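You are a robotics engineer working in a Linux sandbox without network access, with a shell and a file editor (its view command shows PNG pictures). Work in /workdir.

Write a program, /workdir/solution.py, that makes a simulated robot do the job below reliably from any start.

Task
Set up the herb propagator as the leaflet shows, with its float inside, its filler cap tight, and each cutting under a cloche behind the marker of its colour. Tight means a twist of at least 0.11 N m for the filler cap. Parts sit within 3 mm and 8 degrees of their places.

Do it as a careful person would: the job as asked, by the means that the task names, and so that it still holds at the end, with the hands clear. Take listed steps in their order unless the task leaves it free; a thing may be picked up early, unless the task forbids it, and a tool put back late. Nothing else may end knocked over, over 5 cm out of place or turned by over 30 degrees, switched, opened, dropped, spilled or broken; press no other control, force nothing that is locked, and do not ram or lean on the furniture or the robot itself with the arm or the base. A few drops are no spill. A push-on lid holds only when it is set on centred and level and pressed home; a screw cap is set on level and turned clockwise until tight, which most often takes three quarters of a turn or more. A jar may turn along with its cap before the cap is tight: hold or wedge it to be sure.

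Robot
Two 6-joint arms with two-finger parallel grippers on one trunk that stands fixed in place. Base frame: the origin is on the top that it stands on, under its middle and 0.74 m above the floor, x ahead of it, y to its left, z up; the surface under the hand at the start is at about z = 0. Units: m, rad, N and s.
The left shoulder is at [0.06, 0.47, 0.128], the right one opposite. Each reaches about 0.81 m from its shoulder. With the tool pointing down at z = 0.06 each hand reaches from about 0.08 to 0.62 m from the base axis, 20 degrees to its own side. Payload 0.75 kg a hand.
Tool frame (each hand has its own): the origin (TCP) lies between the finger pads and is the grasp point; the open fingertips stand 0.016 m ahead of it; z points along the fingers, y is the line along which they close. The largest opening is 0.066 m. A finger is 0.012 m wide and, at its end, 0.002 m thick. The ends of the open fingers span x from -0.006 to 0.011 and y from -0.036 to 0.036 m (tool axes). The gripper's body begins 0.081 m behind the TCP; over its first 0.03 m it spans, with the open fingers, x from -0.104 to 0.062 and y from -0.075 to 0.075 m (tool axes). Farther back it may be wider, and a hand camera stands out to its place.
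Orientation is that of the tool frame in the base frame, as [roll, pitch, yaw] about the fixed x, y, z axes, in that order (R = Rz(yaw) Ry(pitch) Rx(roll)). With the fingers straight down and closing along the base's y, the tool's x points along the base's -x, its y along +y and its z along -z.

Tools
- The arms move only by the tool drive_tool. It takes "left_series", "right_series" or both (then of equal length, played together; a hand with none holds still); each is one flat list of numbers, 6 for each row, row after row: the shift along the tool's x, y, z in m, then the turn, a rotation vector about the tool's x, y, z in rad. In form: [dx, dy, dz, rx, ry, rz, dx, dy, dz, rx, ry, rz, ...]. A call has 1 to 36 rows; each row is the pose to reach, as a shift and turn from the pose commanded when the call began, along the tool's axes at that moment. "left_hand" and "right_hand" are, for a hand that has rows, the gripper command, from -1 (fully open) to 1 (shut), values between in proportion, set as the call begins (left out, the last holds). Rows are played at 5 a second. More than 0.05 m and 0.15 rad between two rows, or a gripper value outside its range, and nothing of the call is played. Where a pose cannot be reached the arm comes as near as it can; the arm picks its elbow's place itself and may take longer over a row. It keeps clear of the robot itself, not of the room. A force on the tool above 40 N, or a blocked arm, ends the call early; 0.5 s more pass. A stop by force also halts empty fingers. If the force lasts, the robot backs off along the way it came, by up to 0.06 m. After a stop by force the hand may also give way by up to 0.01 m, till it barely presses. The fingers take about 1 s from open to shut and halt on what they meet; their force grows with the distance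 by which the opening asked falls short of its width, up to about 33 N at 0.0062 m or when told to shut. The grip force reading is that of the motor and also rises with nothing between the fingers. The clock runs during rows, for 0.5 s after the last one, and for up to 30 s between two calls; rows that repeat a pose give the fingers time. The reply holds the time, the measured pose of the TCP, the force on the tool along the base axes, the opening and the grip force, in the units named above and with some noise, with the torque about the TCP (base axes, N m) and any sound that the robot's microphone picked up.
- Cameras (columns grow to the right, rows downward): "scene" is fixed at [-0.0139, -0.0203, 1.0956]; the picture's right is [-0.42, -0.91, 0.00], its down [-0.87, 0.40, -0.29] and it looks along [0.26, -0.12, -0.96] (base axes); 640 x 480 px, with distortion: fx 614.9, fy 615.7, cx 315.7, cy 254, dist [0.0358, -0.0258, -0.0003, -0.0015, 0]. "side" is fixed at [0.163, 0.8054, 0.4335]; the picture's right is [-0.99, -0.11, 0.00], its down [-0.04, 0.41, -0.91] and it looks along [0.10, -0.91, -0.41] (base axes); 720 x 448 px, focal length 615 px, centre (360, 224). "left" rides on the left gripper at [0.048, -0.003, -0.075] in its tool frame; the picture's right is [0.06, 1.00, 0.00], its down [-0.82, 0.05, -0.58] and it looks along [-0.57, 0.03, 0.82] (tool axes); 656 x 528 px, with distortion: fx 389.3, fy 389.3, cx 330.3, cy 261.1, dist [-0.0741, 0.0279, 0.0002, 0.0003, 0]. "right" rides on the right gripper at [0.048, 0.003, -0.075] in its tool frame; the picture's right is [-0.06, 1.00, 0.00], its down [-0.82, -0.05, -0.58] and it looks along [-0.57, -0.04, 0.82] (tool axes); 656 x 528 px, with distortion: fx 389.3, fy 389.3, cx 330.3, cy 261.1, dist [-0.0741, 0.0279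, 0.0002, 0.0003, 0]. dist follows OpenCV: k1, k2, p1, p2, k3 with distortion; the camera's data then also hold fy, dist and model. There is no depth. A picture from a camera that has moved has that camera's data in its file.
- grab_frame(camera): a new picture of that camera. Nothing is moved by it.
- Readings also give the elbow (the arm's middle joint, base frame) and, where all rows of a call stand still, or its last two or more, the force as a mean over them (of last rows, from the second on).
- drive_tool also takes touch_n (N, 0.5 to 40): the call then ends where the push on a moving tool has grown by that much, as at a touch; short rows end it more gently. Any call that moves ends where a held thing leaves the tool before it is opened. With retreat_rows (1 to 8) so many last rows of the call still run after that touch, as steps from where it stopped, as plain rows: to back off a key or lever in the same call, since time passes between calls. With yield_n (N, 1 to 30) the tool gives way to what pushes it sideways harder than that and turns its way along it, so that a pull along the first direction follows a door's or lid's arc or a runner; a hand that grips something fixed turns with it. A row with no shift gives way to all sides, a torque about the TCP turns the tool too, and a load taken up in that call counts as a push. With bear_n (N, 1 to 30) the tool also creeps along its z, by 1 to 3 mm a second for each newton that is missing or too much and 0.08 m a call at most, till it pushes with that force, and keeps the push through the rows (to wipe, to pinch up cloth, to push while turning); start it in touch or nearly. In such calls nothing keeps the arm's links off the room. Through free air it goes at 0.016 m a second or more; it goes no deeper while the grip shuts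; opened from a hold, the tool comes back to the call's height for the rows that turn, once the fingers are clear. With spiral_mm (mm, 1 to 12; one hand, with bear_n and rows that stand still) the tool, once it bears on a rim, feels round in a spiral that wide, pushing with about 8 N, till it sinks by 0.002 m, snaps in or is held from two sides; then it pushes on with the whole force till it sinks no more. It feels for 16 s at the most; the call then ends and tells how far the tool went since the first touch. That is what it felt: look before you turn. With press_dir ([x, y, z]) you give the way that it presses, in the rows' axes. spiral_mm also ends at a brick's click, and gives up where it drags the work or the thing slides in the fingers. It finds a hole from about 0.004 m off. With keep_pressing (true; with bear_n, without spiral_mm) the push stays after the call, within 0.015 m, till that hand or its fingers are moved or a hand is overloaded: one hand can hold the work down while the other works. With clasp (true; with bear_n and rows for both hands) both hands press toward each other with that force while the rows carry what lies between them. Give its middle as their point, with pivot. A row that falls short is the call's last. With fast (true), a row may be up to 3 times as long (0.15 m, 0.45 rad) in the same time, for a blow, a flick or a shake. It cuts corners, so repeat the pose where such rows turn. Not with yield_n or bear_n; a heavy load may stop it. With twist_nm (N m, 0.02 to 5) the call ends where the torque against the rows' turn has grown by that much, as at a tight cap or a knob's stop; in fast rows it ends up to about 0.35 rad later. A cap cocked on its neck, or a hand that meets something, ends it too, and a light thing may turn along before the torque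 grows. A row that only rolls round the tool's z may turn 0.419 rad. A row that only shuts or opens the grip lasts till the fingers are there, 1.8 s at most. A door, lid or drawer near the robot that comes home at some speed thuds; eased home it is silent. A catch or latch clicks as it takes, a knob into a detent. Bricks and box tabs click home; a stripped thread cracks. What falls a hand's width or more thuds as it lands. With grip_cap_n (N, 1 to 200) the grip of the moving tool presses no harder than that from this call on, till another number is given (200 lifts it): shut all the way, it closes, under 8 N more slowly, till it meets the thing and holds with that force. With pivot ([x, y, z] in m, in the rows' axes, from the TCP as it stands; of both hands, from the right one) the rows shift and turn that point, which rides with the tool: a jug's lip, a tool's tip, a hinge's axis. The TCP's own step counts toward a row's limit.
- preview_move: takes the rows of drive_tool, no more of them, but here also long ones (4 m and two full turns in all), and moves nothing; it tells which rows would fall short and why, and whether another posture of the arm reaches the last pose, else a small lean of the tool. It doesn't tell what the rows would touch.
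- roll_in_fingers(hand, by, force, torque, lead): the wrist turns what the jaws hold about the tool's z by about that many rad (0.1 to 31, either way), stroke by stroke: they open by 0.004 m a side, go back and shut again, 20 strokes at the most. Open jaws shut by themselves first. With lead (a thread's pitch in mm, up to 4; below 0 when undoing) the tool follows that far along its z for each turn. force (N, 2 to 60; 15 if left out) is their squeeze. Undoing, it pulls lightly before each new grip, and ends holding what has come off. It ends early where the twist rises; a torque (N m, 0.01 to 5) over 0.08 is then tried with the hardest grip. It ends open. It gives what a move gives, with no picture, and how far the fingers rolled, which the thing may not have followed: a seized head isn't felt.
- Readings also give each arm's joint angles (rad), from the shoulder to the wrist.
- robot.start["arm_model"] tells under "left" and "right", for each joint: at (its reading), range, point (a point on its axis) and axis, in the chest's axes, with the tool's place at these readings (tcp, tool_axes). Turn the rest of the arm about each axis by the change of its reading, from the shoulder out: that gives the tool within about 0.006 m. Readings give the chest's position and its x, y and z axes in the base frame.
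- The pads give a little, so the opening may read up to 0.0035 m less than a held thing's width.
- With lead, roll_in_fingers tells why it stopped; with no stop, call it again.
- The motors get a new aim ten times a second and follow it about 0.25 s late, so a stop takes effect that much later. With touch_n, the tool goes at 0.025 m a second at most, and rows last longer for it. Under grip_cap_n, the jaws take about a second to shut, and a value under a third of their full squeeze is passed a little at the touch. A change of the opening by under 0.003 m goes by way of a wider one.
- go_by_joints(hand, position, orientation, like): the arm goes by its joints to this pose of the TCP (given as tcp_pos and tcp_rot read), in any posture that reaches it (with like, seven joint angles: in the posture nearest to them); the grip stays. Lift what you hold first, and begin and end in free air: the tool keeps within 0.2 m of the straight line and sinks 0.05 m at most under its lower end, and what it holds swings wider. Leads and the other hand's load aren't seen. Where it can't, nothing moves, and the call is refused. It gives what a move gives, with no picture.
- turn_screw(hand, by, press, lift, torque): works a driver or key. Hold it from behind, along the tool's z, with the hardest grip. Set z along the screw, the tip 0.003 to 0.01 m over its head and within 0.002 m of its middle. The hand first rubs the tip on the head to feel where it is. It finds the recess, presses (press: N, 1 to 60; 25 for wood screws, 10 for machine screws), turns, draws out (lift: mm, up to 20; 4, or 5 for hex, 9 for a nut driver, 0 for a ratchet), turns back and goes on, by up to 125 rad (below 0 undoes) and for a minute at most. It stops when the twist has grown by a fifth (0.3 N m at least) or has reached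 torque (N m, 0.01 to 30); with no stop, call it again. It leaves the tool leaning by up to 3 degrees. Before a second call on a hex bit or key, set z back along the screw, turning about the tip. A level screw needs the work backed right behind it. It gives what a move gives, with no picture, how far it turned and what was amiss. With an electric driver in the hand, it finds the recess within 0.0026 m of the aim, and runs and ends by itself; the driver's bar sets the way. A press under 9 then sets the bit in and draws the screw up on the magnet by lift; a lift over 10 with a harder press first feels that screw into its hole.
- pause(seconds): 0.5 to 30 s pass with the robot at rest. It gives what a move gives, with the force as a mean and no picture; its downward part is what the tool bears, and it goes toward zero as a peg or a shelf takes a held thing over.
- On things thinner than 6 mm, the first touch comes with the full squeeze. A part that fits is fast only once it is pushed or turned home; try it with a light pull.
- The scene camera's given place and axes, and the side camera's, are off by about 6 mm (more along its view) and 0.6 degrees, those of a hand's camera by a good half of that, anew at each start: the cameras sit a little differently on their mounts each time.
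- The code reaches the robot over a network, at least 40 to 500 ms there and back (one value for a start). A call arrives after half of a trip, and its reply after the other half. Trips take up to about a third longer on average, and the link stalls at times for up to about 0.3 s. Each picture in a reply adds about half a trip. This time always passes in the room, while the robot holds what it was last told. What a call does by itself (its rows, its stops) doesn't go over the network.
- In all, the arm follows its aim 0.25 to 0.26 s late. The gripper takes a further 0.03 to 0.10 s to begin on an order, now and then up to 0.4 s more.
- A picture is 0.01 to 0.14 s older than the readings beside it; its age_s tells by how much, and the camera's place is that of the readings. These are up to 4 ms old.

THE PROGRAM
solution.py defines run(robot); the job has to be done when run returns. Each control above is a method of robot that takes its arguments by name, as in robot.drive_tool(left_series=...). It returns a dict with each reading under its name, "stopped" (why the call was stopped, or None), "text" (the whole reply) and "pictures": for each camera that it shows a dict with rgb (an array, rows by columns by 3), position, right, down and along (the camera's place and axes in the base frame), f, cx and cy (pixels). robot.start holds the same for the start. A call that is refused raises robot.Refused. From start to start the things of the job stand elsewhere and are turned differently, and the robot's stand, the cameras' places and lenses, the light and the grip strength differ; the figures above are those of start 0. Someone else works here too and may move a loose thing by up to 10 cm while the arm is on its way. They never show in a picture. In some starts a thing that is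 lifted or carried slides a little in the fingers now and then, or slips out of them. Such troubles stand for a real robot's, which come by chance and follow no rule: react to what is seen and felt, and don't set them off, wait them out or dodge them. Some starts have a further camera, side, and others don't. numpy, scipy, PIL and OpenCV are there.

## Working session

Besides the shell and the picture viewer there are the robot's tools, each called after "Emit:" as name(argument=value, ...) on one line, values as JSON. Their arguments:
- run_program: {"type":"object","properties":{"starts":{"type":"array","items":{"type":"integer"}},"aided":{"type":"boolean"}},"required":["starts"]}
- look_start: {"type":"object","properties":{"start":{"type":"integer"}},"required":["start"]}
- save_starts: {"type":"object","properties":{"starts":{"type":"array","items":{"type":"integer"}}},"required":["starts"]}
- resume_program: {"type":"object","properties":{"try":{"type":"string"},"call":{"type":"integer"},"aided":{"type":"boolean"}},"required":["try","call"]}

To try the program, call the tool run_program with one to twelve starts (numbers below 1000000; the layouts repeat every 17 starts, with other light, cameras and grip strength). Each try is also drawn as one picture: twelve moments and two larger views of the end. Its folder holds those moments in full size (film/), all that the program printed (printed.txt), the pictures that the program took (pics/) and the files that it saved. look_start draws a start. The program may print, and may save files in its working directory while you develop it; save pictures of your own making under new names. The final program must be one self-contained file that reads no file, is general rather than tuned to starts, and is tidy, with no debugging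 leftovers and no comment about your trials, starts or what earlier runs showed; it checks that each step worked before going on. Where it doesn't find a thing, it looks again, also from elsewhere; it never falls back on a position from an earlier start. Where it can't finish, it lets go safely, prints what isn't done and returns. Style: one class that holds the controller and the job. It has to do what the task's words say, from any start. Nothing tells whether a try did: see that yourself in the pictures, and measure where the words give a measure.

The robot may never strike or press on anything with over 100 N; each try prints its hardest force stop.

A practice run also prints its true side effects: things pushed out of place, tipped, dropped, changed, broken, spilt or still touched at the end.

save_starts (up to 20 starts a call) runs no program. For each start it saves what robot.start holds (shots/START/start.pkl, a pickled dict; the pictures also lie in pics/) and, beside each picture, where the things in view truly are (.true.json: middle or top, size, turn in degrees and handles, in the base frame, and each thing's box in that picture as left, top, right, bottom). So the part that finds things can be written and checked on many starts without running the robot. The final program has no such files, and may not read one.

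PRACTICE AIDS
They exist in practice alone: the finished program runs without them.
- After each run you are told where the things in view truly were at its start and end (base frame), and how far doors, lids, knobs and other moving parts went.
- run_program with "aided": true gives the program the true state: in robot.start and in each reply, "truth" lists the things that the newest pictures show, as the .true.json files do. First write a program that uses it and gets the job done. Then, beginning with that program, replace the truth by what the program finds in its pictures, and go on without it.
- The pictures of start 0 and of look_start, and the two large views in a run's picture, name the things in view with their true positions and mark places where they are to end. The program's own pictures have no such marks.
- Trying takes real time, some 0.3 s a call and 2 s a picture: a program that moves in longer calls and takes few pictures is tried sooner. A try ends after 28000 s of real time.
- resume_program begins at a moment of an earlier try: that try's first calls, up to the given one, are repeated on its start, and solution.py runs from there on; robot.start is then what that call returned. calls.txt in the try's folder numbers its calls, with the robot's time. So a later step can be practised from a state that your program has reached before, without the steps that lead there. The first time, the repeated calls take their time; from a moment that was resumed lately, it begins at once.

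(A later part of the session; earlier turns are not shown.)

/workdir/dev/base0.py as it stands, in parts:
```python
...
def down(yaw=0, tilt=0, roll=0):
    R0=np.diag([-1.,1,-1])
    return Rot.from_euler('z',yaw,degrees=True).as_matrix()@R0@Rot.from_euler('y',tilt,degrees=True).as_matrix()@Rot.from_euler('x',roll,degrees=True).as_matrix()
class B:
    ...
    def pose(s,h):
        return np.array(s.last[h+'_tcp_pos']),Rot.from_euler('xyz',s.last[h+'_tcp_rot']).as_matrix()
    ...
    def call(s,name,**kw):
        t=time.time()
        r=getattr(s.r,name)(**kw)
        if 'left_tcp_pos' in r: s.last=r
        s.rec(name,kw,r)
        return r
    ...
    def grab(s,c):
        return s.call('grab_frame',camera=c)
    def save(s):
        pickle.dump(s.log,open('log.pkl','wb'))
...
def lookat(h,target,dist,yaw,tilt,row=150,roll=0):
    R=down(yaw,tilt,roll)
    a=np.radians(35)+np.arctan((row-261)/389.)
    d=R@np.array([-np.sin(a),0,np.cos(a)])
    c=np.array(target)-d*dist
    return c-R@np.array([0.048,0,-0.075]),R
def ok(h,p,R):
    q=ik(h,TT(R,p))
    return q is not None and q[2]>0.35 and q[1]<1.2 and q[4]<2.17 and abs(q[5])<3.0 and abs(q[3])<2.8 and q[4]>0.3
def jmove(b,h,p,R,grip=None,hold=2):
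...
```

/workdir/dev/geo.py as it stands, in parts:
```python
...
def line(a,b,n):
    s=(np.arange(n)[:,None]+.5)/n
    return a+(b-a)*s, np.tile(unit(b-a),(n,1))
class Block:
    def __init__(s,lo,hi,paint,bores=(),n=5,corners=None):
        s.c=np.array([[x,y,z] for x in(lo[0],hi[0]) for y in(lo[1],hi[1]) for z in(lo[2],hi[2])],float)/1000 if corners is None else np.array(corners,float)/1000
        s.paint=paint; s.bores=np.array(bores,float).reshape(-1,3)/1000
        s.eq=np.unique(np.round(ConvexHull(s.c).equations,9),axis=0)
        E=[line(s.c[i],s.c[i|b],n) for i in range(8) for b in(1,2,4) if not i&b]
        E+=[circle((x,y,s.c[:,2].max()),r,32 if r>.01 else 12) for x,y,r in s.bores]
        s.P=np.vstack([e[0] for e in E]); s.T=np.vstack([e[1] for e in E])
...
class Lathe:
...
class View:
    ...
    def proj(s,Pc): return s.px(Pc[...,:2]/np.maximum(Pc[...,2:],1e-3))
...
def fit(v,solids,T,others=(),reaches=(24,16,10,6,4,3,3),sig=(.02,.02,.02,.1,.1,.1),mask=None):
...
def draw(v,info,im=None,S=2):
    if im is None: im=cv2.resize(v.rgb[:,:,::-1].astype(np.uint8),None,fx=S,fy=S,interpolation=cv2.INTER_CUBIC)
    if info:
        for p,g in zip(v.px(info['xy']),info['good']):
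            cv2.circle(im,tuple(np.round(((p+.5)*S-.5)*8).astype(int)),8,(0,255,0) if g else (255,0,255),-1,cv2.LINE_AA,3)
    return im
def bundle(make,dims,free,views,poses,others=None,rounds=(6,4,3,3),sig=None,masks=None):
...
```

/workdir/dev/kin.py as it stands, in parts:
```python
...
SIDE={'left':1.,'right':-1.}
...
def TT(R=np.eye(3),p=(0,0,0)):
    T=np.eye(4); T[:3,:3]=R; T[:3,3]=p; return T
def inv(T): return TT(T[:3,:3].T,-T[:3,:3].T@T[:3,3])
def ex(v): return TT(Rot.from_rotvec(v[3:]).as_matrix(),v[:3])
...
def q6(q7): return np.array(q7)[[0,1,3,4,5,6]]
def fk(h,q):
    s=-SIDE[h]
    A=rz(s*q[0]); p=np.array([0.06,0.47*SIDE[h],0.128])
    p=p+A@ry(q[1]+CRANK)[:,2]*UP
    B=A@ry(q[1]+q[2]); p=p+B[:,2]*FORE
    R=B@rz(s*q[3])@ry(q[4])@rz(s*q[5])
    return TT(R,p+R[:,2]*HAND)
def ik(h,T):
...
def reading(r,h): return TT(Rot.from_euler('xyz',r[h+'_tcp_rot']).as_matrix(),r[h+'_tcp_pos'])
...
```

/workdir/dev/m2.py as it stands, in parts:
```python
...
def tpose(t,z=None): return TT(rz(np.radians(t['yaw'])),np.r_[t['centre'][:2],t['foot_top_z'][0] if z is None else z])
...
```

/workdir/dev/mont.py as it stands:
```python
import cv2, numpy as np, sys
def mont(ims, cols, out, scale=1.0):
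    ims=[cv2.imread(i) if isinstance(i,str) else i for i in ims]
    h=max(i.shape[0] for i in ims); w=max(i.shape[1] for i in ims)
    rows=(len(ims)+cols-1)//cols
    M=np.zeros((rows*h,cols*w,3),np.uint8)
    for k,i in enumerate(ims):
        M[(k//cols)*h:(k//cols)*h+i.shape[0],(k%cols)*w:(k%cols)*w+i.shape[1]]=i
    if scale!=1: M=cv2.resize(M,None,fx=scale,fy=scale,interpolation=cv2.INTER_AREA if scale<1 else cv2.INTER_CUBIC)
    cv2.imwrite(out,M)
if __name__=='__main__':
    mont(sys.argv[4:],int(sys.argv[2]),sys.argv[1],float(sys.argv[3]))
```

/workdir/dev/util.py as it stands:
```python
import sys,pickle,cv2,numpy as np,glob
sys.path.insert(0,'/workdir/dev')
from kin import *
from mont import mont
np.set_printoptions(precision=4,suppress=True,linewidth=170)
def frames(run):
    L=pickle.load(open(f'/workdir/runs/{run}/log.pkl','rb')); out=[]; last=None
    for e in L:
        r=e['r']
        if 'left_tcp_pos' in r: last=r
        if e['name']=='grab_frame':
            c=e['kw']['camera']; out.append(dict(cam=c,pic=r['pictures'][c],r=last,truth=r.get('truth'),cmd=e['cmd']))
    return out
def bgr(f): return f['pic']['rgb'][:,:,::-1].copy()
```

View /workdir/tmp/m1.png

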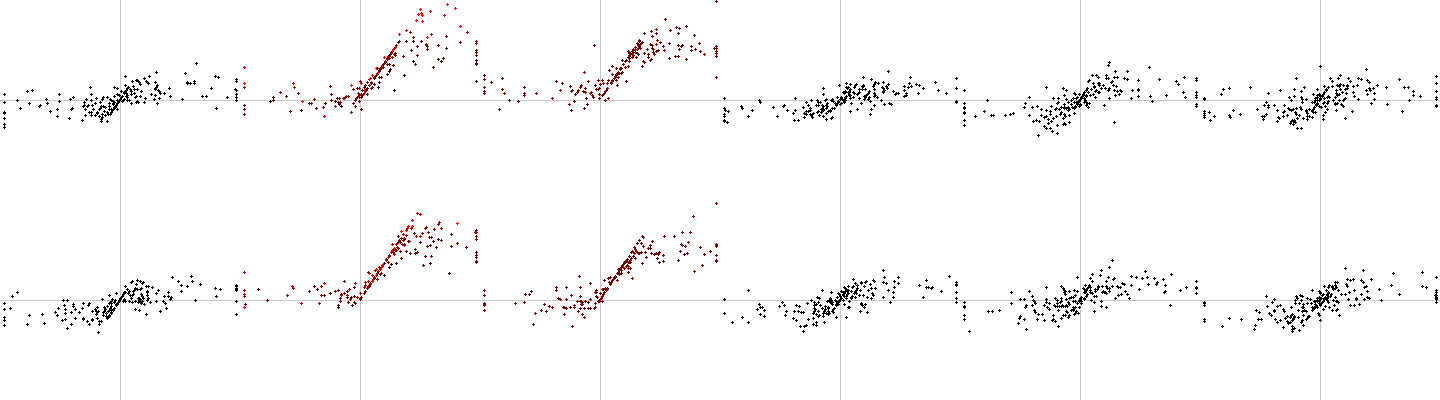

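```bash
cd /workdir && cat > solution.py <<'E'
import sys; sys.path.insert(0,'/workdir/dev')
from base0 import *
def run(robot):
    b=B(robot)
    for h in SIDE:
        p=[.3,.5*SIDE[h],.25]
        b.call('go_by_joints',hand=h,position=p,orientation=[np.pi,0,np.pi]); b.cmd[h]=(np.array(p),down(0))
    def see(h,t,dist,yaw,tilt,row=110):
        p,R=lookat(h,t,dist,yaw,tilt,row)
        if not ok(h,p,R): print('skip',t,yaw,tilt,ik(h,TT(R,p))); return
        c=b.cmd[h]
        if c[0][2]<.17: jmove(b,h,np.r_[c[0][:2],.17],c[1],hold=0)
        if p[2]<.17: jmove(b,h,np.r_[p[:2],.17],R,hold=0)
        jmove(b,h,p,R); b.grab(h); print(h,t,yaw,tilt,np.round(p,3))
    fl=(.231,.315,.045); cap=(.291,.317,.016); cl=(.225,.15,.055); dk=(.408,.3,.02)
    see('left',fl,.2,-100,-25); see('left',fl,.17,-60,-15); see('left',fl,.2,-150,-45)
    see('left',cap,.16,-110,-40); see('left',cap,.16,-90,0)
    see('left',cl,.22,-30,-40); see('left',cl,.2,-60,-10); see('left',cl,.2,-10,-45)
    see('left',(.408,.35,.02),.17,-90,-60); see('left',(.408,.35,.02),.17,-60,-62); see('left',(.37,.234,.04),.125,0,15); see('left',(.37,.27,.04),.14,-90,-40)
    jmove(b,'left',[.3,.5,.25],down(0))
    pot=(.463,-.318,.032); ly=(.137,-.251,.021)
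    see('right',pot,.16,90,-45); see('right',pot,.14,30,15); see('right',pot,.15,60,-15); see('right',pot,.18,80,-65)
    see('right',ly,.15,60,10); see('right',ly,.16,130,-25);see('right',ly,.16,10,-35)
    c=(.335,-.42,.045); lc=(.279,-.3,.026)
    see('right',c,.18,90,-55); see('right',c,.17,60,-10); see('right',lc,.18,40,10); see('right',(.335,-.26,.045),.2,130,-20)
    m=(.245,-.265,.035)
    see('right',m,.17,0,-35); see('right',m,.15,60,0); see('right',(.245,-.415,.035),.17,120,-45)
    w=(.31,-.045,.02)
    see('right',w,.2,60,0); see('right',w,.22,24,-30); see('right',(.263,-.07,.04),.25,110,-40)
    jmove(b,'right',[.3,-.3,.25],down(0))
    jmove(b,'left',[.25,.03,.2],down(0))
    for yaw,g in((0,-1),(-90,-1),(-90,0.5)):
        jmove(b,'left',[.25,.03,.2],down(yaw),grip=g); p,R=lookat('right',(.25,.03,.27),.3,90,-62,150); jmove(b,'right',p,R); b.grab('right')
    b.save()
E
cat > dev/rp.py <<'E'
E
```

```text
(no output)
```

Emit:
run_program(starts=[0], aided=true)

```text
start 0: the program ran to its end; ended at 208 s after 126 calls; force stops 0; side effects: none; picture: runs/007_start0/film.png
truly, at the start (base frame, m): stoneware trough middle [0.263, -0.031, 0.031], turned 24.0 degrees; level float middle [0.231, 0.315, 0.048], turned -89.0 degrees; pot deck middle [0.408, 0.234, 0.034], turned -89.0 degrees; net pot middle [0.137, -0.251, 0.021], turned -92.0 degrees; basil cutting middle [0.335, -0.42, 0.047], turned -90.0 degrees; basil marker middle [0.245, -0.34, 0.034], turned -90.0 degrees; cloche middle [0.263, 0.243, 0.051], turned -89.0 degrees; net pot middle [0.463, -0.318, 0.032], turned 117.0 degrees; sage cutting middle [0.335, -0.26, 0.047], turned -90.0 degrees; sage marker middle [0.245, -0.415, 0.034], turned -90.0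 degrees; cloche middle [0.225, 0.15, 0.051], turned -89.0 degrees; net pot middle [0.215, -0.514, 0.021], turned -4.0 degrees; oregano cutting middle [0.279, -0.3, 0.026], turned 57.0 degrees; oregano marker middle [0.245, -0.265, 0.034], turned -90.0 degrees; cloche middle [0.313, 0.157, 0.051], turned -89.0 degrees; filler cap middle [0.291, 0.317, 0.016], turned -89.0 degrees
truly, at the end (base frame, m): stoneware trough middle [0.263, -0.031, 0.031], turned 24.0 degrees; level float middle [0.231, 0.315, 0.048], turned -89.0 degrees; pot deck middle [0.408, 0.234, 0.034], turned -89.0 degrees; net pot middle [0.137, -0.251, 0.021], turned -92.0 degrees; basil cutting middle [0.335, -0.42, 0.047], turned -90.0 degrees; basil marker middle [0.245, -0.34, 0.034], turned -90.0 degrees; cloche middle [0.31, 0.256, 0.051], turned -89.0 degrees; net pot middle [0.463, -0.318, 0.032], turned 117.0 degrees; sage cutting middle [0.335, -0.26, 0.047], turned -90.0 degrees; sage marker middle [0.245, -0.415, 0.034], turned -90.0 degrees; cloche middle [0.225, 0.15, 0.051], turned -89.0 degrees; net pot middle [0.215, -0.514, 0.021], turned -4.0 degrees; oregano cutting middle [0.279, -0.3, 0.026], turned 57.0 degrees; oregano marker middle [0.245, -0.265, 0.034], turned -90.0 degrees; cloche middle [0.313, 0.157, 0.051], turned -89.0 degrees; filler cap middle [0.291, 0.317, 0.016], turned -89.0 degrees
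left (0.231, 0.315, 0.045) -100 -25 [0.24  0.364 0.153]
left (0.231, 0.315, 0.045) -60 -15 [0.223 0.329 0.134]
left (0.231, 0.315, 0.045) -150 -45 [0.304 0.357 0.13 ]
left (0.291, 0.317, 0.016) -110 -40 [0.306 0.358 0.084]
left (0.291, 0.317, 0.016) -90 0 [0.291 0.307 0.096]
left (0.225, 0.15, 0.055) -30 -40 [0.145 0.196 0.158]
left (0.225, 0.15, 0.055) -60 -10 [0.215 0.168 0.172]
left (0.225, 0.15, 0.055) -10 -45 [0.142 0.165 0.14 ]
left (0.408, 0.35, 0.02) -90 -60 [0.408 0.424 0.072]
left (0.408, 0.35, 0.02) -60 -62 [0.37  0.416 0.069]
left (0.37, 0.234, 0.04) 0 15 [0.4   0.234 0.08 ]
left (0.37, 0.27, 0.04) -90 -40 [0.37  0.298 0.096]
right (0.463, -0.318, 0.032) 90 -45 [ 0.463 -0.368  0.096]
right (0.463, -0.318, 0.032) 30 15 [ 0.489 -0.303  0.087]
right (0.463, -0.318, 0.032) 60 -15 [ 0.46  -0.324  0.103]
right (0.463, -0.318, 0.032) 80 -65 [ 0.448 -0.405  0.079]
right (0.137, -0.251, 0.021) 60 10 [ 0.149 -0.23   0.088]
right (0.137, -0.251, 0.021) 130 -25 [ 0.153 -0.27   0.098]
right (0.137, -0.251, 0.021) 10 -35 [ 0.1   -0.258  0.093]
right (0.335, -0.42, 0.045) 90 -55 [ 0.335 -0.499  0.106]
right (0.335, -0.42, 0.045) 60 -10 [ 0.331 -0.427  0.135]
right (0.279, -0.3, 0.026) 40 10 [ 0.296 -0.286  0.123]
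right (0.335, -0.26, 0.045) 130 -20 [ 0.361 -0.291  0.157]
right (0.245, -0.265, 0.035) 0 -35 [ 0.199 -0.265  0.113]
right (0.245, -0.265, 0.035) 60 0 [ 0.251 -0.254  0.106]
right (0.245, -0.415, 0.035) 120 -45 [ 0.274 -0.466  0.104]
right (0.31, -0.045, 0.02) 60 0 [ 0.31  -0.045  0.139]
right (0.31, -0.045, 0.02) 24 -30 [ 0.243 -0.075  0.138]
right (0.263, -0.07, 0.04) 110 -40 [ 0.303 -0.18   0.161]
```

```bash
cd /workdir && python3 -c "
import sys; sys.path.insert(0,'dev')
from util import *
F=frames('007_start0')
def crop(k):
    im=bgr(F[k])[0:270,170:490][::-1,::-1].copy(); cv2.putText(im,str(k),(4,16),0,.6,(255,0,255),2); return im
mont([crop(k) for k in range(29)],6,'tmp/m1.jpg'); mont([bgr(F[k])[::-1,::-1] for k in (29,30,31)],3,'tmp/m2.jpg',.7)"
```

```text
(no output)
```

View /workdir/tmp/m1.jpg

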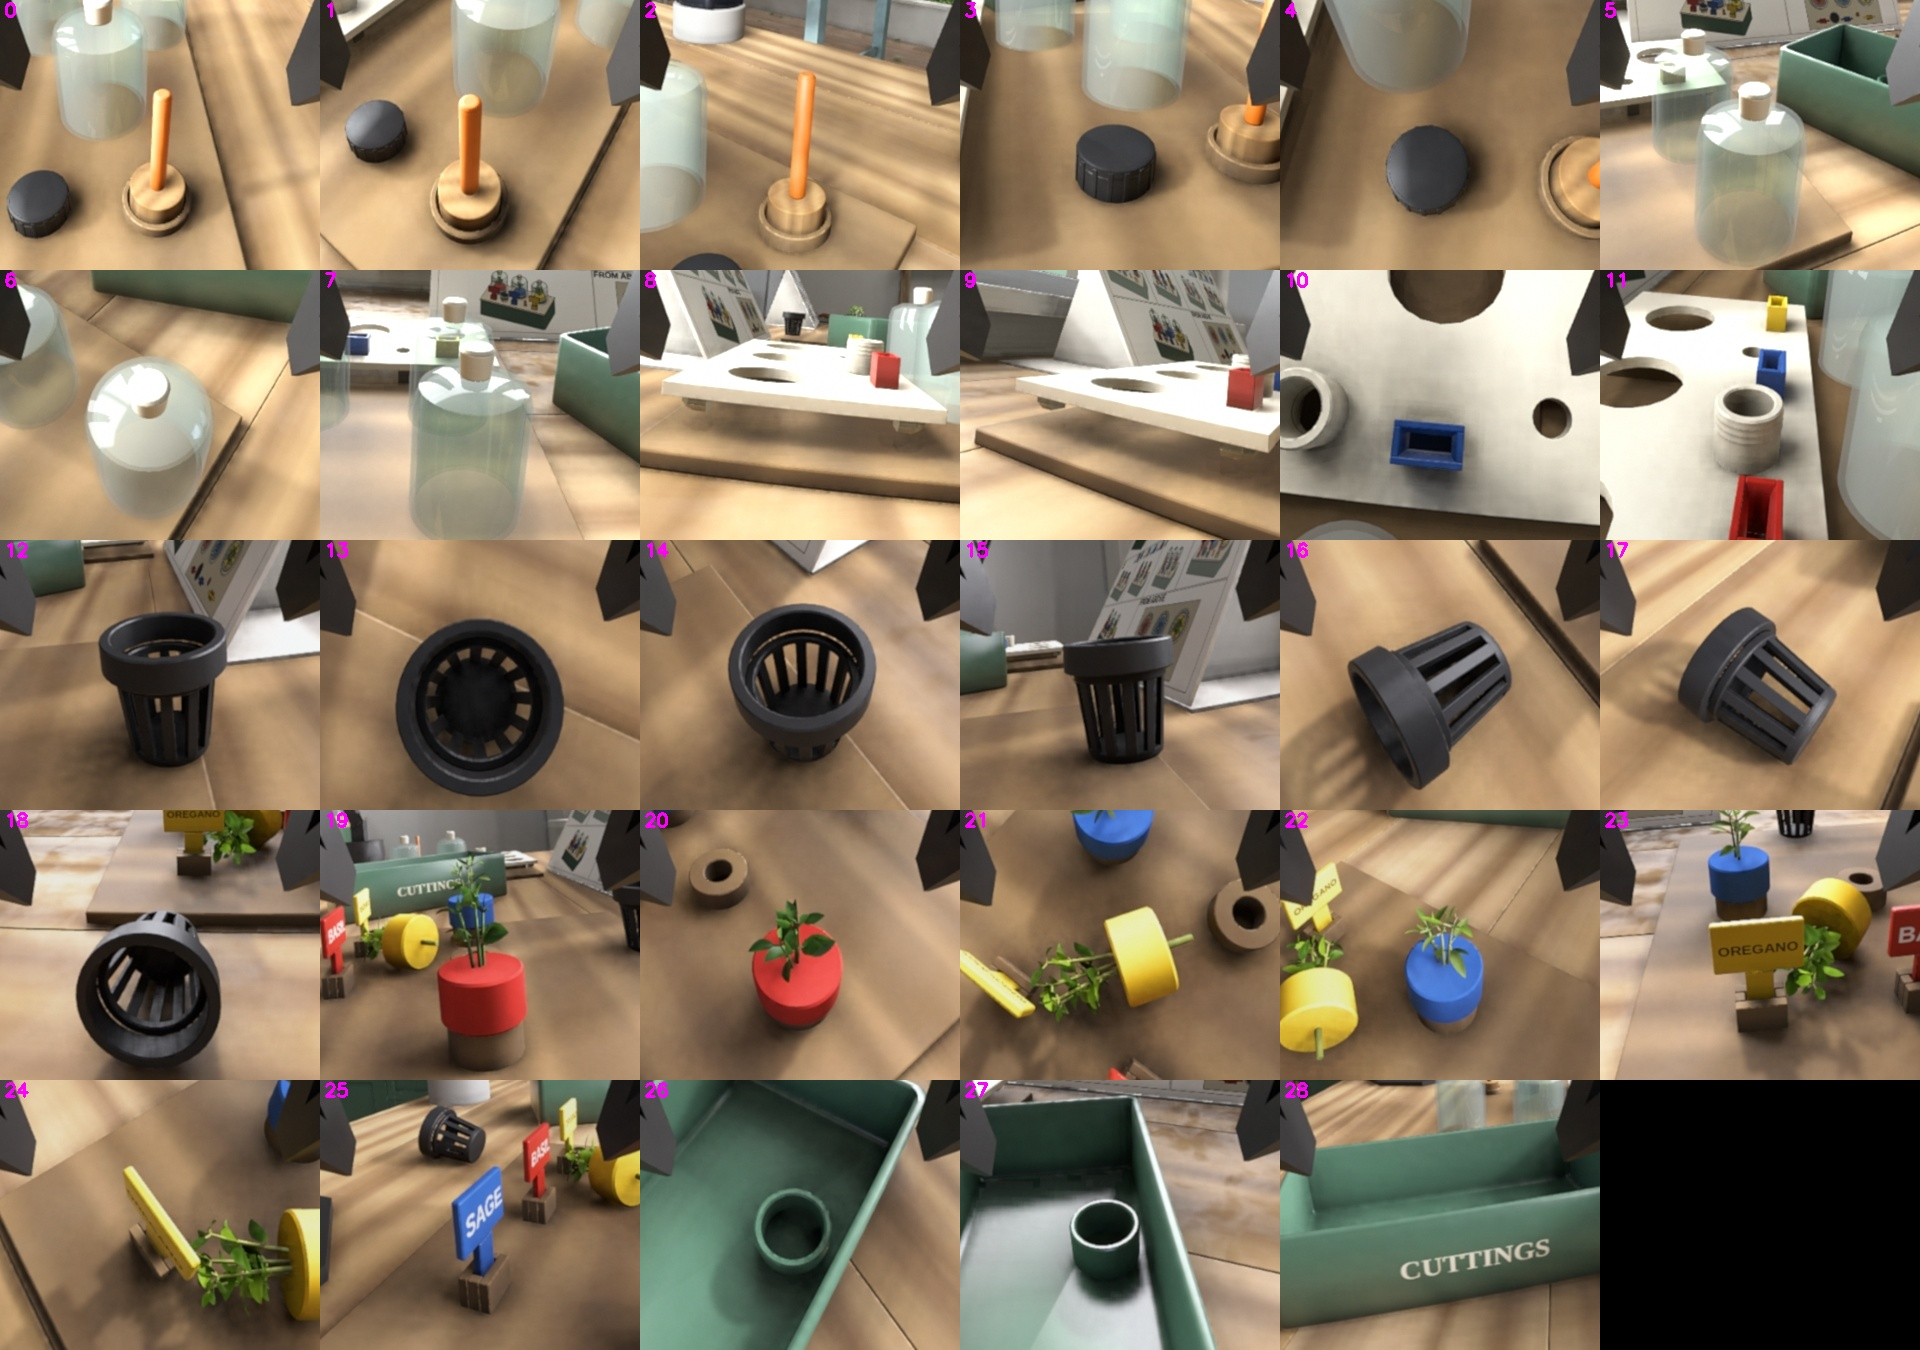

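View /workdir/tmp/m2.jpg

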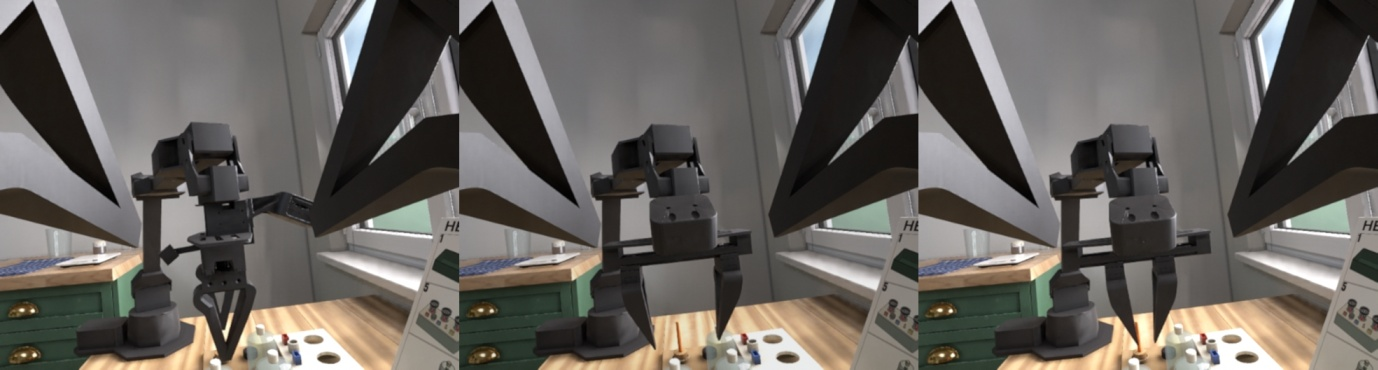

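```bash
cd /workdir && cat > dev/m6.py <<'E'
from geo import *
from m2 import tpose
from scipy.optimize import least_squares
def trough(d):
    L,W,H=d['L'],d['W'],d['H']; z=d['z0']
    S=[Block((-L,-W,z),(L,-W+5,H),'green',n=20),Block((-L,W-5,z),(L,W,H),'green',n=20),Block((-L,-W,z),(-L+5,W,H),'green',n=12),Block((L-5,-W,z),(L,W,H),'green',n=12),Block((-L+1,-W+1,z),(L-1,W-1,5),'green',n=1)]
    S+=[Lathe([(d['wo'],d['wh']),(d['wi'],d['wh'])],'bright',(d['wx'],d['wy']),n=20)]
    return S
dims=dict(L=117.5,W=58.5,H=61.5,z0=.5,wo=19,wi=16,wh=28,wx=37.5,wy=-30)
if __name__=='__main__':
  V=[];P=[];FF=[]
  for run in('004_start0','004_start6'):
    F=frames(run); T={t['name']:t for t in F[0]['truth']}
    for f in F[25:55]:
        v=View(f['pic']); T0=inv(v.pose)@tpose(T['stoneware trough']); best=(None,0,None)
        for dx,dy in[(0,0),(.04,0),(-.04,0),(0,.04),(0,-.04)]:
            r=fit(v,trough(dims),TT(rx(dx)@ry(dy))@T0)
            if r[1]>best[1]: best=r
        f['run']=run; f['obj']=tpose(T['stoneware trough'])
        V.append(v);P.append(best[0]);FF.append(f)
  dims,P,I=bundle(trough,dims,[k for k in dims if k not in('L','H')],V,P,rounds=(8,6,4,3,3,3))
  print([round(float(i['good'].mean()),2) for i in I])
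  mont([draw(V[k],I[k]) for k in(1,41)],2,'/workdir/tmp/m1.jpg',.6)
  D=pickle.load(open('/workdir/tmp/deckposes.pkl','rb')); cal={}
  for run in('004_start0','004_start6'):
    obs=[('left',x['R'],x['cam'],x['T'],0,x['deck']) for x in D if x['run']==run]+[(f['cam'],reading(f['r'],f['cam']),v.pose,T,1,f['obj']) for f,v,T,i in zip(FF,V,P,I) if f['run']==run and i['good'].mean()>.5]
    M={h:ex(np.mean([lg(inv(o[1])@o[2]) for o in obs if o[0]==h],0)) for h in SIDE}
    Q=[ik(o[0],o[2]@inv(M[o[0]])) for o in obs]
    sig=np.array([[.03]*6,[.004]*3+[.006]*3,[.003]*3+[.005]*3]*2+[[.0003,.0003,.002,1e-4,1e-4,.005],[.0003,.0003,.0001,1e-4,1e-4,.005]])
    def res(p,raw=False):
        X=p.reshape(8,6)*sig; out=[]
        for o,q in zip(obs,Q):
            k=0 if o[0]=='left' else 3
            C=ex(X[k+2])@fk(o[0],q+X[k])@M[o[0]]@ex(X[k+1]); out.append(lg(inv(o[5]@ex(X[6+o[4]]))@C@o[3]))
        out=np.array(out)
        return out if raw else np.r_[(out/([.0003]*3+[.003]*3)).ravel(),p]
    r=least_squares(res,np.zeros(48),loss='soft_l1'); X=r.x.reshape(8,6)*sig; o=res(r.x,True); print(np.round(X*1000,1)); print(np.median(abs(o[24:]),0)*1000)
    cal[run]=(X,M)
  print({h:lg(M[h]) for h in M})
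  pickle.dump(cal,open('/workdir/tmp/cal.pkl','wb'))
E
python3 dev/m6.py
```

```text
med res 0.54 n 9125 {'W': 58.59, 'z0': 5.23, 'wo': 18.23, 'wi': 15.2, 'wh': 28.09, 'wx': 37.68, 'wy': -29.79}
[0.53, 0.84, 0.6, 0.66, 0.82, 0.66, 0.62, 0.74, 0.61, 0.87, 0.79, 0.81, 0.64, 0.49, 0.8, 0.86, 0.65, 0.83, 0.87, 0.63, 0.7, 0.58, 0.96, 0.48, 0.71, 0.86, 0.92, 0.6, 0.85, 0.66, 0.83, 0.69, 0.56, 0.6, 0.52, 0.85, 0.52, 0.47, 0.63, 0.77, 0.82, 0.7, 0.67, 0.75, 0.8, 0.43, 0.88, 0.69, 0.69, 0.42, 0.78, 0.5, 0.79, 0.5, 0.76, 0.72, 0.61, 0.81, 0.85, 0.84]
[[  6.2  11.3  -8.1   1.  -11.3  49.9]
 [ -0.9   2.5   2.9   3.5   1.5  -0.1]
 [ -1.6   1.7   3.   -2.1  -4.6   2.1]
 [ -1.3   6.9   4.7  -2.5  -2.4  35.7]
 [ -0.4  -2.1  -3.3 -10.8  -3.9  -1.2]
 [ -0.8   0.7  -0.5   5.1 -24.5  -0.9]
 [ -0.4   0.2   4.8   0.    0.   -2.6]
 [ -0.3  -0.2  -0.   -0.    0.    6.5]]
[ 0.302   0.4356  0.6157 13.9783 15.791   3.4836]
[[  5.5   3.5   6.3 -32.4   9.3  21.7]
 [  2.3  -1.7   2.7   2.6  -3.9  -4.2]
 [  2.7  -1.7   2.1   1.1  -5.4  -3.8]
 [ -5.5 -12.   -7.7  27.2  -7.4  30.7]
 [ -0.3   1.5  -2.5   3.6  -6.3  -2.1]
 [ -3.2  -1.3  -7.6  -0.4  -7.2  -4.2]
 [ -0.1  -0.    4.2   0.   -0.   -3.3]
 [ -0.1  -0.   -0.    0.   -0.    2.1]]
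[0.2098 0.4509 0.599  7.8548 8.7287 3.3218]
{'left': array([ 0.048 , -0.0028, -0.0748, -0.4903, -0.4612,  1.4589]), 'right': array([ 0.0483,  0.0028, -0.0745, -0.4694, -0.4977,  1.5737])}
```

View /workdir/tmp/m1.jpg

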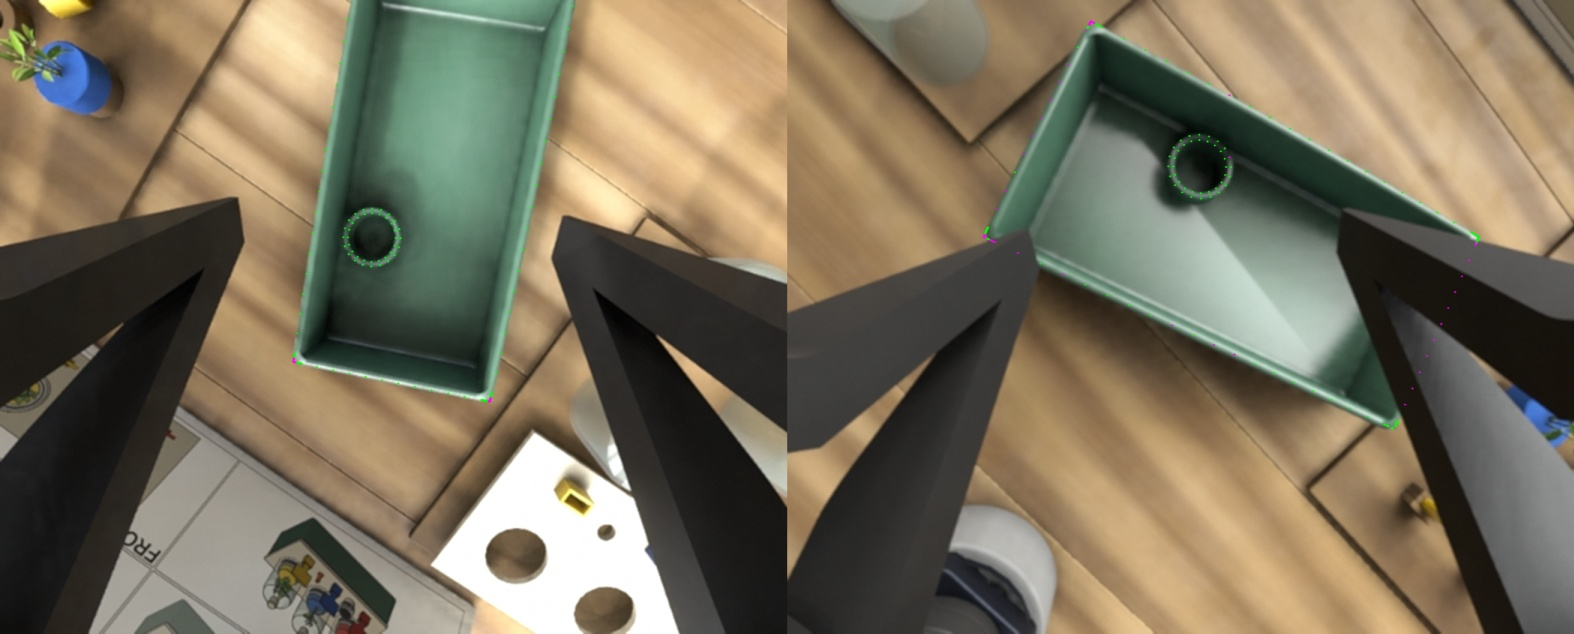

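```bash
cd /workdir && python3 - <<'E'
import re
s=open('dev/geo.py').read()
s=s.replace("E=[line(s.c[i],s.c[i|b],n) for","E=[line(s.c[i],s.c[i|b],int(np.linalg.norm(s.c[i]-s.c[i|b])*1000/n+.13)) for").replace("bores=(),n=5","bores=(),n=3.7").replace("s=(np.arange(n)[:,None]+.5)/n","s=(np.arange(n)[:,None]+.5)/max(n,1)")
open('dev/geo.py','w').write(s)
s=open('dev/m2.py').read().replace("n=24","n=7.1"); open('dev/m2.py','w').write(s)
s=open('dev/m6.py').read().replace("'green',n=20","'green',n=8.1").replace("'green',n=12","'green',n=8.1").replace("'green',n=1)","'green',n=1000)").replace("L=117.5,W=58.5,H=61.5,z0=.5","L=118,W=59,H=60.5,z0=2").replace("wo=19,wi=16","wo=18.2,wi=15.2"); open('dev/m6.py','w').write(s)
E
python3 dev/m6.py
```

```text
med res 0.31 n 6001 {'W': 58.83, 'z0': 4.91, 'wo': 18.2, 'wi': 15.16, 'wh': 27.11, 'wx': 37.79, 'wy': -29.89}
[0.82, 1.0, 0.88, 0.63, 0.86, 0.83, 0.76, 0.79, 0.79, 0.95, 0.86, 0.92, 0.86, 0.83, 0.91, 0.99, 0.85, 0.85, 0.89, 0.87, 0.91, 0.86, 0.99, 0.81, 0.92, 0.87, 0.99, 0.81, 0.75, 0.79, 0.9, 0.74, 0.7, 0.83, 0.85, 0.86, 0.52, 0.73, 0.8, 0.84, 0.91, 0.81, 0.87, 0.81, 0.94, 0.58, 0.92, 0.86, 0.92, 0.57, 0.77, 0.79, 0.87, 0.57, 0.88, 0.84, 0.61, 0.87, 0.9, 0.94]
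[[  5.2   7.8  -8.    1.1 -10.9  49.2]
 [ -0.9   2.9   3.    4.7   1.7   0. ]
 [ -2.    1.    0.5  -1.2  -2.    2.4]
 [  1.   18.3  -5.7  -4.2   7.   38.9]
 [ -0.3   0.9  -5.2  -3.1  -3.2  -0.8]
 [  0.2   1.4   0.2   5.1 -17.4   0.5]
 [ -0.1   0.1   2.9   0.   -0.   -2. ]
 [ -0.1  -0.1  -0.    0.    0.    5.8]]
[ 0.3167  0.4104  0.4102 10.6685  8.7189  2.4157]
[[  5.7   5.9   6.2 -32.3   9.7  22.8]
 [  2.2  -1.4   2.1   2.6  -3.8  -4.1]
 [  3.   -1.7   1.9   0.9  -7.6  -4.1]
 [ -7.9  -7.2  -6.3  27.2  -8.5  31.5]
 [  0.9   2.2  -2.5   7.  -11.8  -3.2]
 [ -4.   -0.1  -6.4   2.8 -10.6  -4.6]
 [  0.   -0.1   4.7   0.    0.   -2.7]
 [ -0.   -0.1  -0.    0.    0.    1.2]]
[0.3534 0.2152 0.7138 7.6752 5.9074 1.8013]
{'left': array([ 0.048 , -0.0028, -0.0748, -0.4903, -0.4612,  1.4589]), 'right': array([ 0.0482,  0.0028, -0.0746, -0.4693, -0.4976,  1.5737])}
```

```bash
cd /workdir && cat > dev/m7.py <<'E'
from geo import *
X,M=pickle.load(open('/workdir/tmp/cal.pkl','rb'))['004_start0']
F=frames('007_start0'); V=[View(f['pic']) for f in F]
def cam(k):
    h=F[k]['cam']; j=0 if h=='left' else 3
    return ex(X[j+2])@fk(h,ik(h,V[k].pose@inv(M[h]))+X[j])@M[h]@ex(X[j+1])
ims=[]
def go(make,dims,fixed,items,sig=[.0015]*3+[.01]*3):
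    vs=[V[k] for k,_ in items]; P=[]
    for k,T in items:
        T0=inv(cam(k))@T; T1=fit(V[k],make(dims),T0,sig=sig,reaches=(16,10,6))[0]; P.append(T1)
    d,P,I=bundle(make,dims,[k for k in dims if k not in fixed],vs,P,rounds=(10,8,6,4,3,3,3),sig=sig)
    for (k,T),p,i in zip(items,P,I):
        print('   ',k,np.round(lg(inv(T)@cam(k)@p)*1000,1),round(i['good'].mean(),2))
    for (k,T),p,i in list(zip(items,P,I))[:2]: ims.append(draw(V[k],i)[0:480,420:900])
def at(x,y,z,yaw=0): return TT(rz(np.radians(yaw)),(x,y,z))
if __name__=='__main__':
  go(lambda d:[Lathe([(d['r'],d['h']),(d['r'],d['H']),(0,d['H'])],'orange',n=8,m=20),Lathe([(0,d['h']),(d['R'],d['h'])],'bright')],dict(r=4,h=20,H=79,R=14),[],[(k,at(.231,.315,.008)) for k in(2,1,0)])
  go(lambda d:[Lathe([(0,0),(d['R'],0),(d['R'],d['H']),(0,d['H'])],'black')],dict(R=15,H=15),[],[(k,at(.291,.317,.008)) for k in(3,4,0,1)])
  go(lambda d:[Lathe([(d['R'],0),(d['R'],d['h1']),(d['r2'],d['h2']),(d['r3'],d['h3']),(0,d['h3'])],'glass'),Lathe([(d['k'],d['h4']),(d['k'],d['H']),(0,d['H'])],'white',n=16)],dict(R=29,h1=60,r2=26,h2=67,r3=17,h3=73,k=8,h4=75,H=86),[],[(k,at(.225,.15,.008)) for k in(5,6,7)])
  go(lambda d:[Lathe([(0,0),(d['r0'],0),(d['r1'],d['h']),(d['R'],d['h']),(d['R'],d['H']),(0,d['H'])],'black',m=10)],dict(r0=16,r1=20,h=36,R=24.5,H=48),['R'],[(k,at(.463,-.318,.008)) for k in(15,12,13,14)])
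  go(lambda d:[Lathe([(0,d['h']),(d['r'],d['h']),(d['R'],d['H']),(0,d['H'])],'red',m=10)],dict(r=19,R=19,h=14,H=36),[],[(k,at(.335,-.42,.01)) for k in(19,20)])
  mk=lambda c:lambda d:[Block((-d['w'],-d['t'],d['h']),(d['w'],d['t'],d['H']),c,n=2.1),Block((-d['s'],-d['t'],16),(d['s'],d['t'],d['h']),c,n=2.1)]
  go(mk('yellow'),dict(w=19,t=2,h=28,H=52,s=6),['w','H'],[(k,at(.245,-.265,.008,-90)) for k in(23,24)])
  go(mk('blue'),dict(w=19,t=2,h=28,H=52,s=6),['w','H'],[(k,at(.245,-.415,.008,-90)) for k in(25,)])
  mont(ims[:12],4,'/workdir/tmp/m1.jpg',.8)
E
python3 dev/m7.py
```

```text
med res 0.15 n 178 {'r': 3.93, 'h': 19.4, 'H': 80.55, 'R': 13.95}
    2 [ 0.8  0.8 -0.9 -4.5  0.1 -0. ] 0.77
    1 [ 1.   1.1 -0.8  2.2 -0.2 -0. ] 0.66
    0 [ 1.   1.1 -0.9 -0.9 -3.1  0. ] 0.66
med res 0.23 n 158 {'R': 15.28, 'H': 12.32}
    3 [ 0.5 -0.2  1.8 -4.8  2.7  0. ] 0.96
    4 [ 0.8 -0.8 -0.5 -1.2 -0.6 -0. ] 0.94
    0 [ 1.2 -1.1  0.2  0.6  0.7 -0. ] 0.89
    1 [ 1.5 -0.3  1.  -1.5  0.9  0. ] 0.87
med res 0.30 n 172 {'R': 28.87, 'h1': 58.28, 'r2': 26.71, 'h2': 66.53, 'r3': 15.66, 'h3': 74.11, 'k': 7.78, 'h4': 72.98, 'H': 86.61}
    5 [-0.4  0.4  0.3 -7.6  3.2  0. ] 0.81
    6 [-0.4  0.3 -0.3 -2.1  9.3 -0. ] 0.75
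    7 [-0.   0.5  0.4 -5.   2.   0. ] 0.55
med res 0.16 n 228 {'r0': 16.0, 'r1': 20.56, 'h': 36.01, 'H': 47.4}
    15 [-0.3  1.   1.5  7.   0.9 -0. ] 0.7
    12 [-0.2  0.1  1.5  2.1 -0.3  0. ] 0.93
    13 [-0.9  0.3  1.2 -0.9 -1.9  0. ] 1.0
    14 [-0.5  0.2  1.3  5.7 -1.4  0. ] 0.97
med res 0.16 n 83 {'r': 19.26, 'R': 19.42, 'h': 14.72, 'H': 35.46}
    19 [-0.4  0.3  0.8  0.9  0.5 -0. ] 0.96
    20 [-0.4  0.1  0.2  1.7  1.  -0. ] 0.78
med res 0.12 n 118 {'t': 1.25, 'h': 30.33, 's': 6.19}
    23 [-0.2 -1.2 -0.8 -1.9 -1.5  0.4] 0.71
    24 [ 0.4 -0.7  0.2  4.5 -1.7 -0.2] 0.94
med res 0.09 n 62 {'t': 1.66, 'h': 28.65, 's': 6.09}
    25 [-0.3  0.  -0.3  0.5  2.6  6.9] 0.91
```

View /workdir/tmp/m1.jpg

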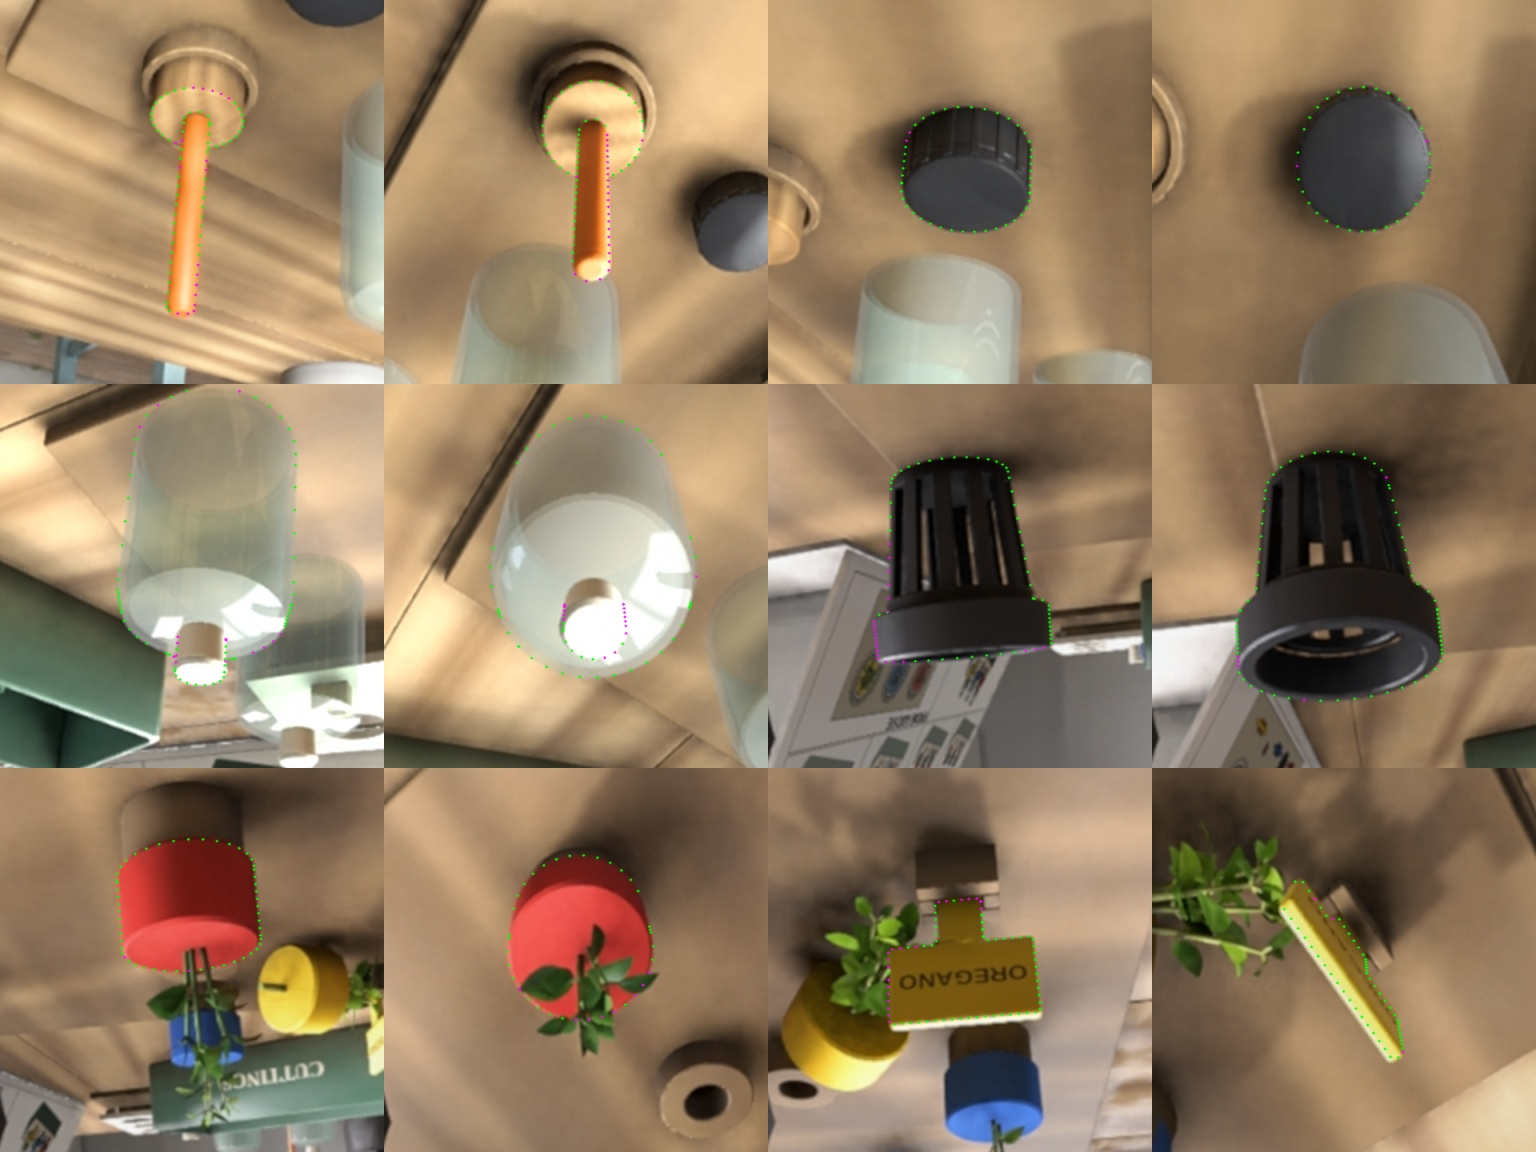

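```bash
cd /workdir
cat > dev/m8.py <<'E'
from m7 import *
def rect(v,C,fn,ar,br,S=3,st=10):
    A,B=np.meshgrid(np.arange(*ar,1/S),np.arange(*br,1/S))
    P=np.stack(fn(A,B),-1)/1000; im=cv2.remap(v.rgb,v.proj(app(C,P)).astype(np.float32),None,cv2.INTER_CUBIC)
    im=(255*(np.clip(im,0,255)/255)**.6).astype(np.uint8)[:,:,::-1].copy(); o=im.copy()
    for a in range(ar[0],ar[1],st): cv2.line(o,((a-ar[0])*S,0),((a-ar[0])*S,2000),(255,255,0) if a%50 else (0,0,255))
    for b in range(br[0],br[1],st): cv2.line(o,(0,(b-br[0])*S),(2000,(b-br[0])*S),(255,255,0) if b%50 else (0,0,255))
    return cv2.addWeighted(im,.65,o,.35,0)
def tool(k): return ex(X[2])@fk('left',q6(F[k]['r']['left_joint angles'])+X[0])
if __name__=='__main__':
  a=rect(V[29],inv(cam(29))@tool(29),lambda A,B:(A,A*0,B),(-150,80),(-200,30))
  b=rect(V[30],inv(cam(30))@tool(30),lambda A,B:(A*0,A,B),(-100,100),(-200,30))
  G=frames('004_start0'); f=G[55]; v=View(f['pic']); w=f['r']['left_width']*500; print([g['r']['left_width'] for g in G[55:60]])
  c=rect(v,inv(M['left']@ex(X[1])),lambda A,B:(A,A*0+w,B),(-40,40),(-60,30),4)
  d=rect(v,inv(M['left']@ex(X[1])),lambda A,B:(A,A*0-w,B),(-40,40),(-60,30),4)
  cv2.imwrite('/workdir/tmp/m1.jpg',np.hstack([a,b,np.vstack([c,d])[:690]]))
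E
python3 dev/m8.py
```

```text
[0.0662, 0.0498, 0.033, 0.017, 0.0]
```

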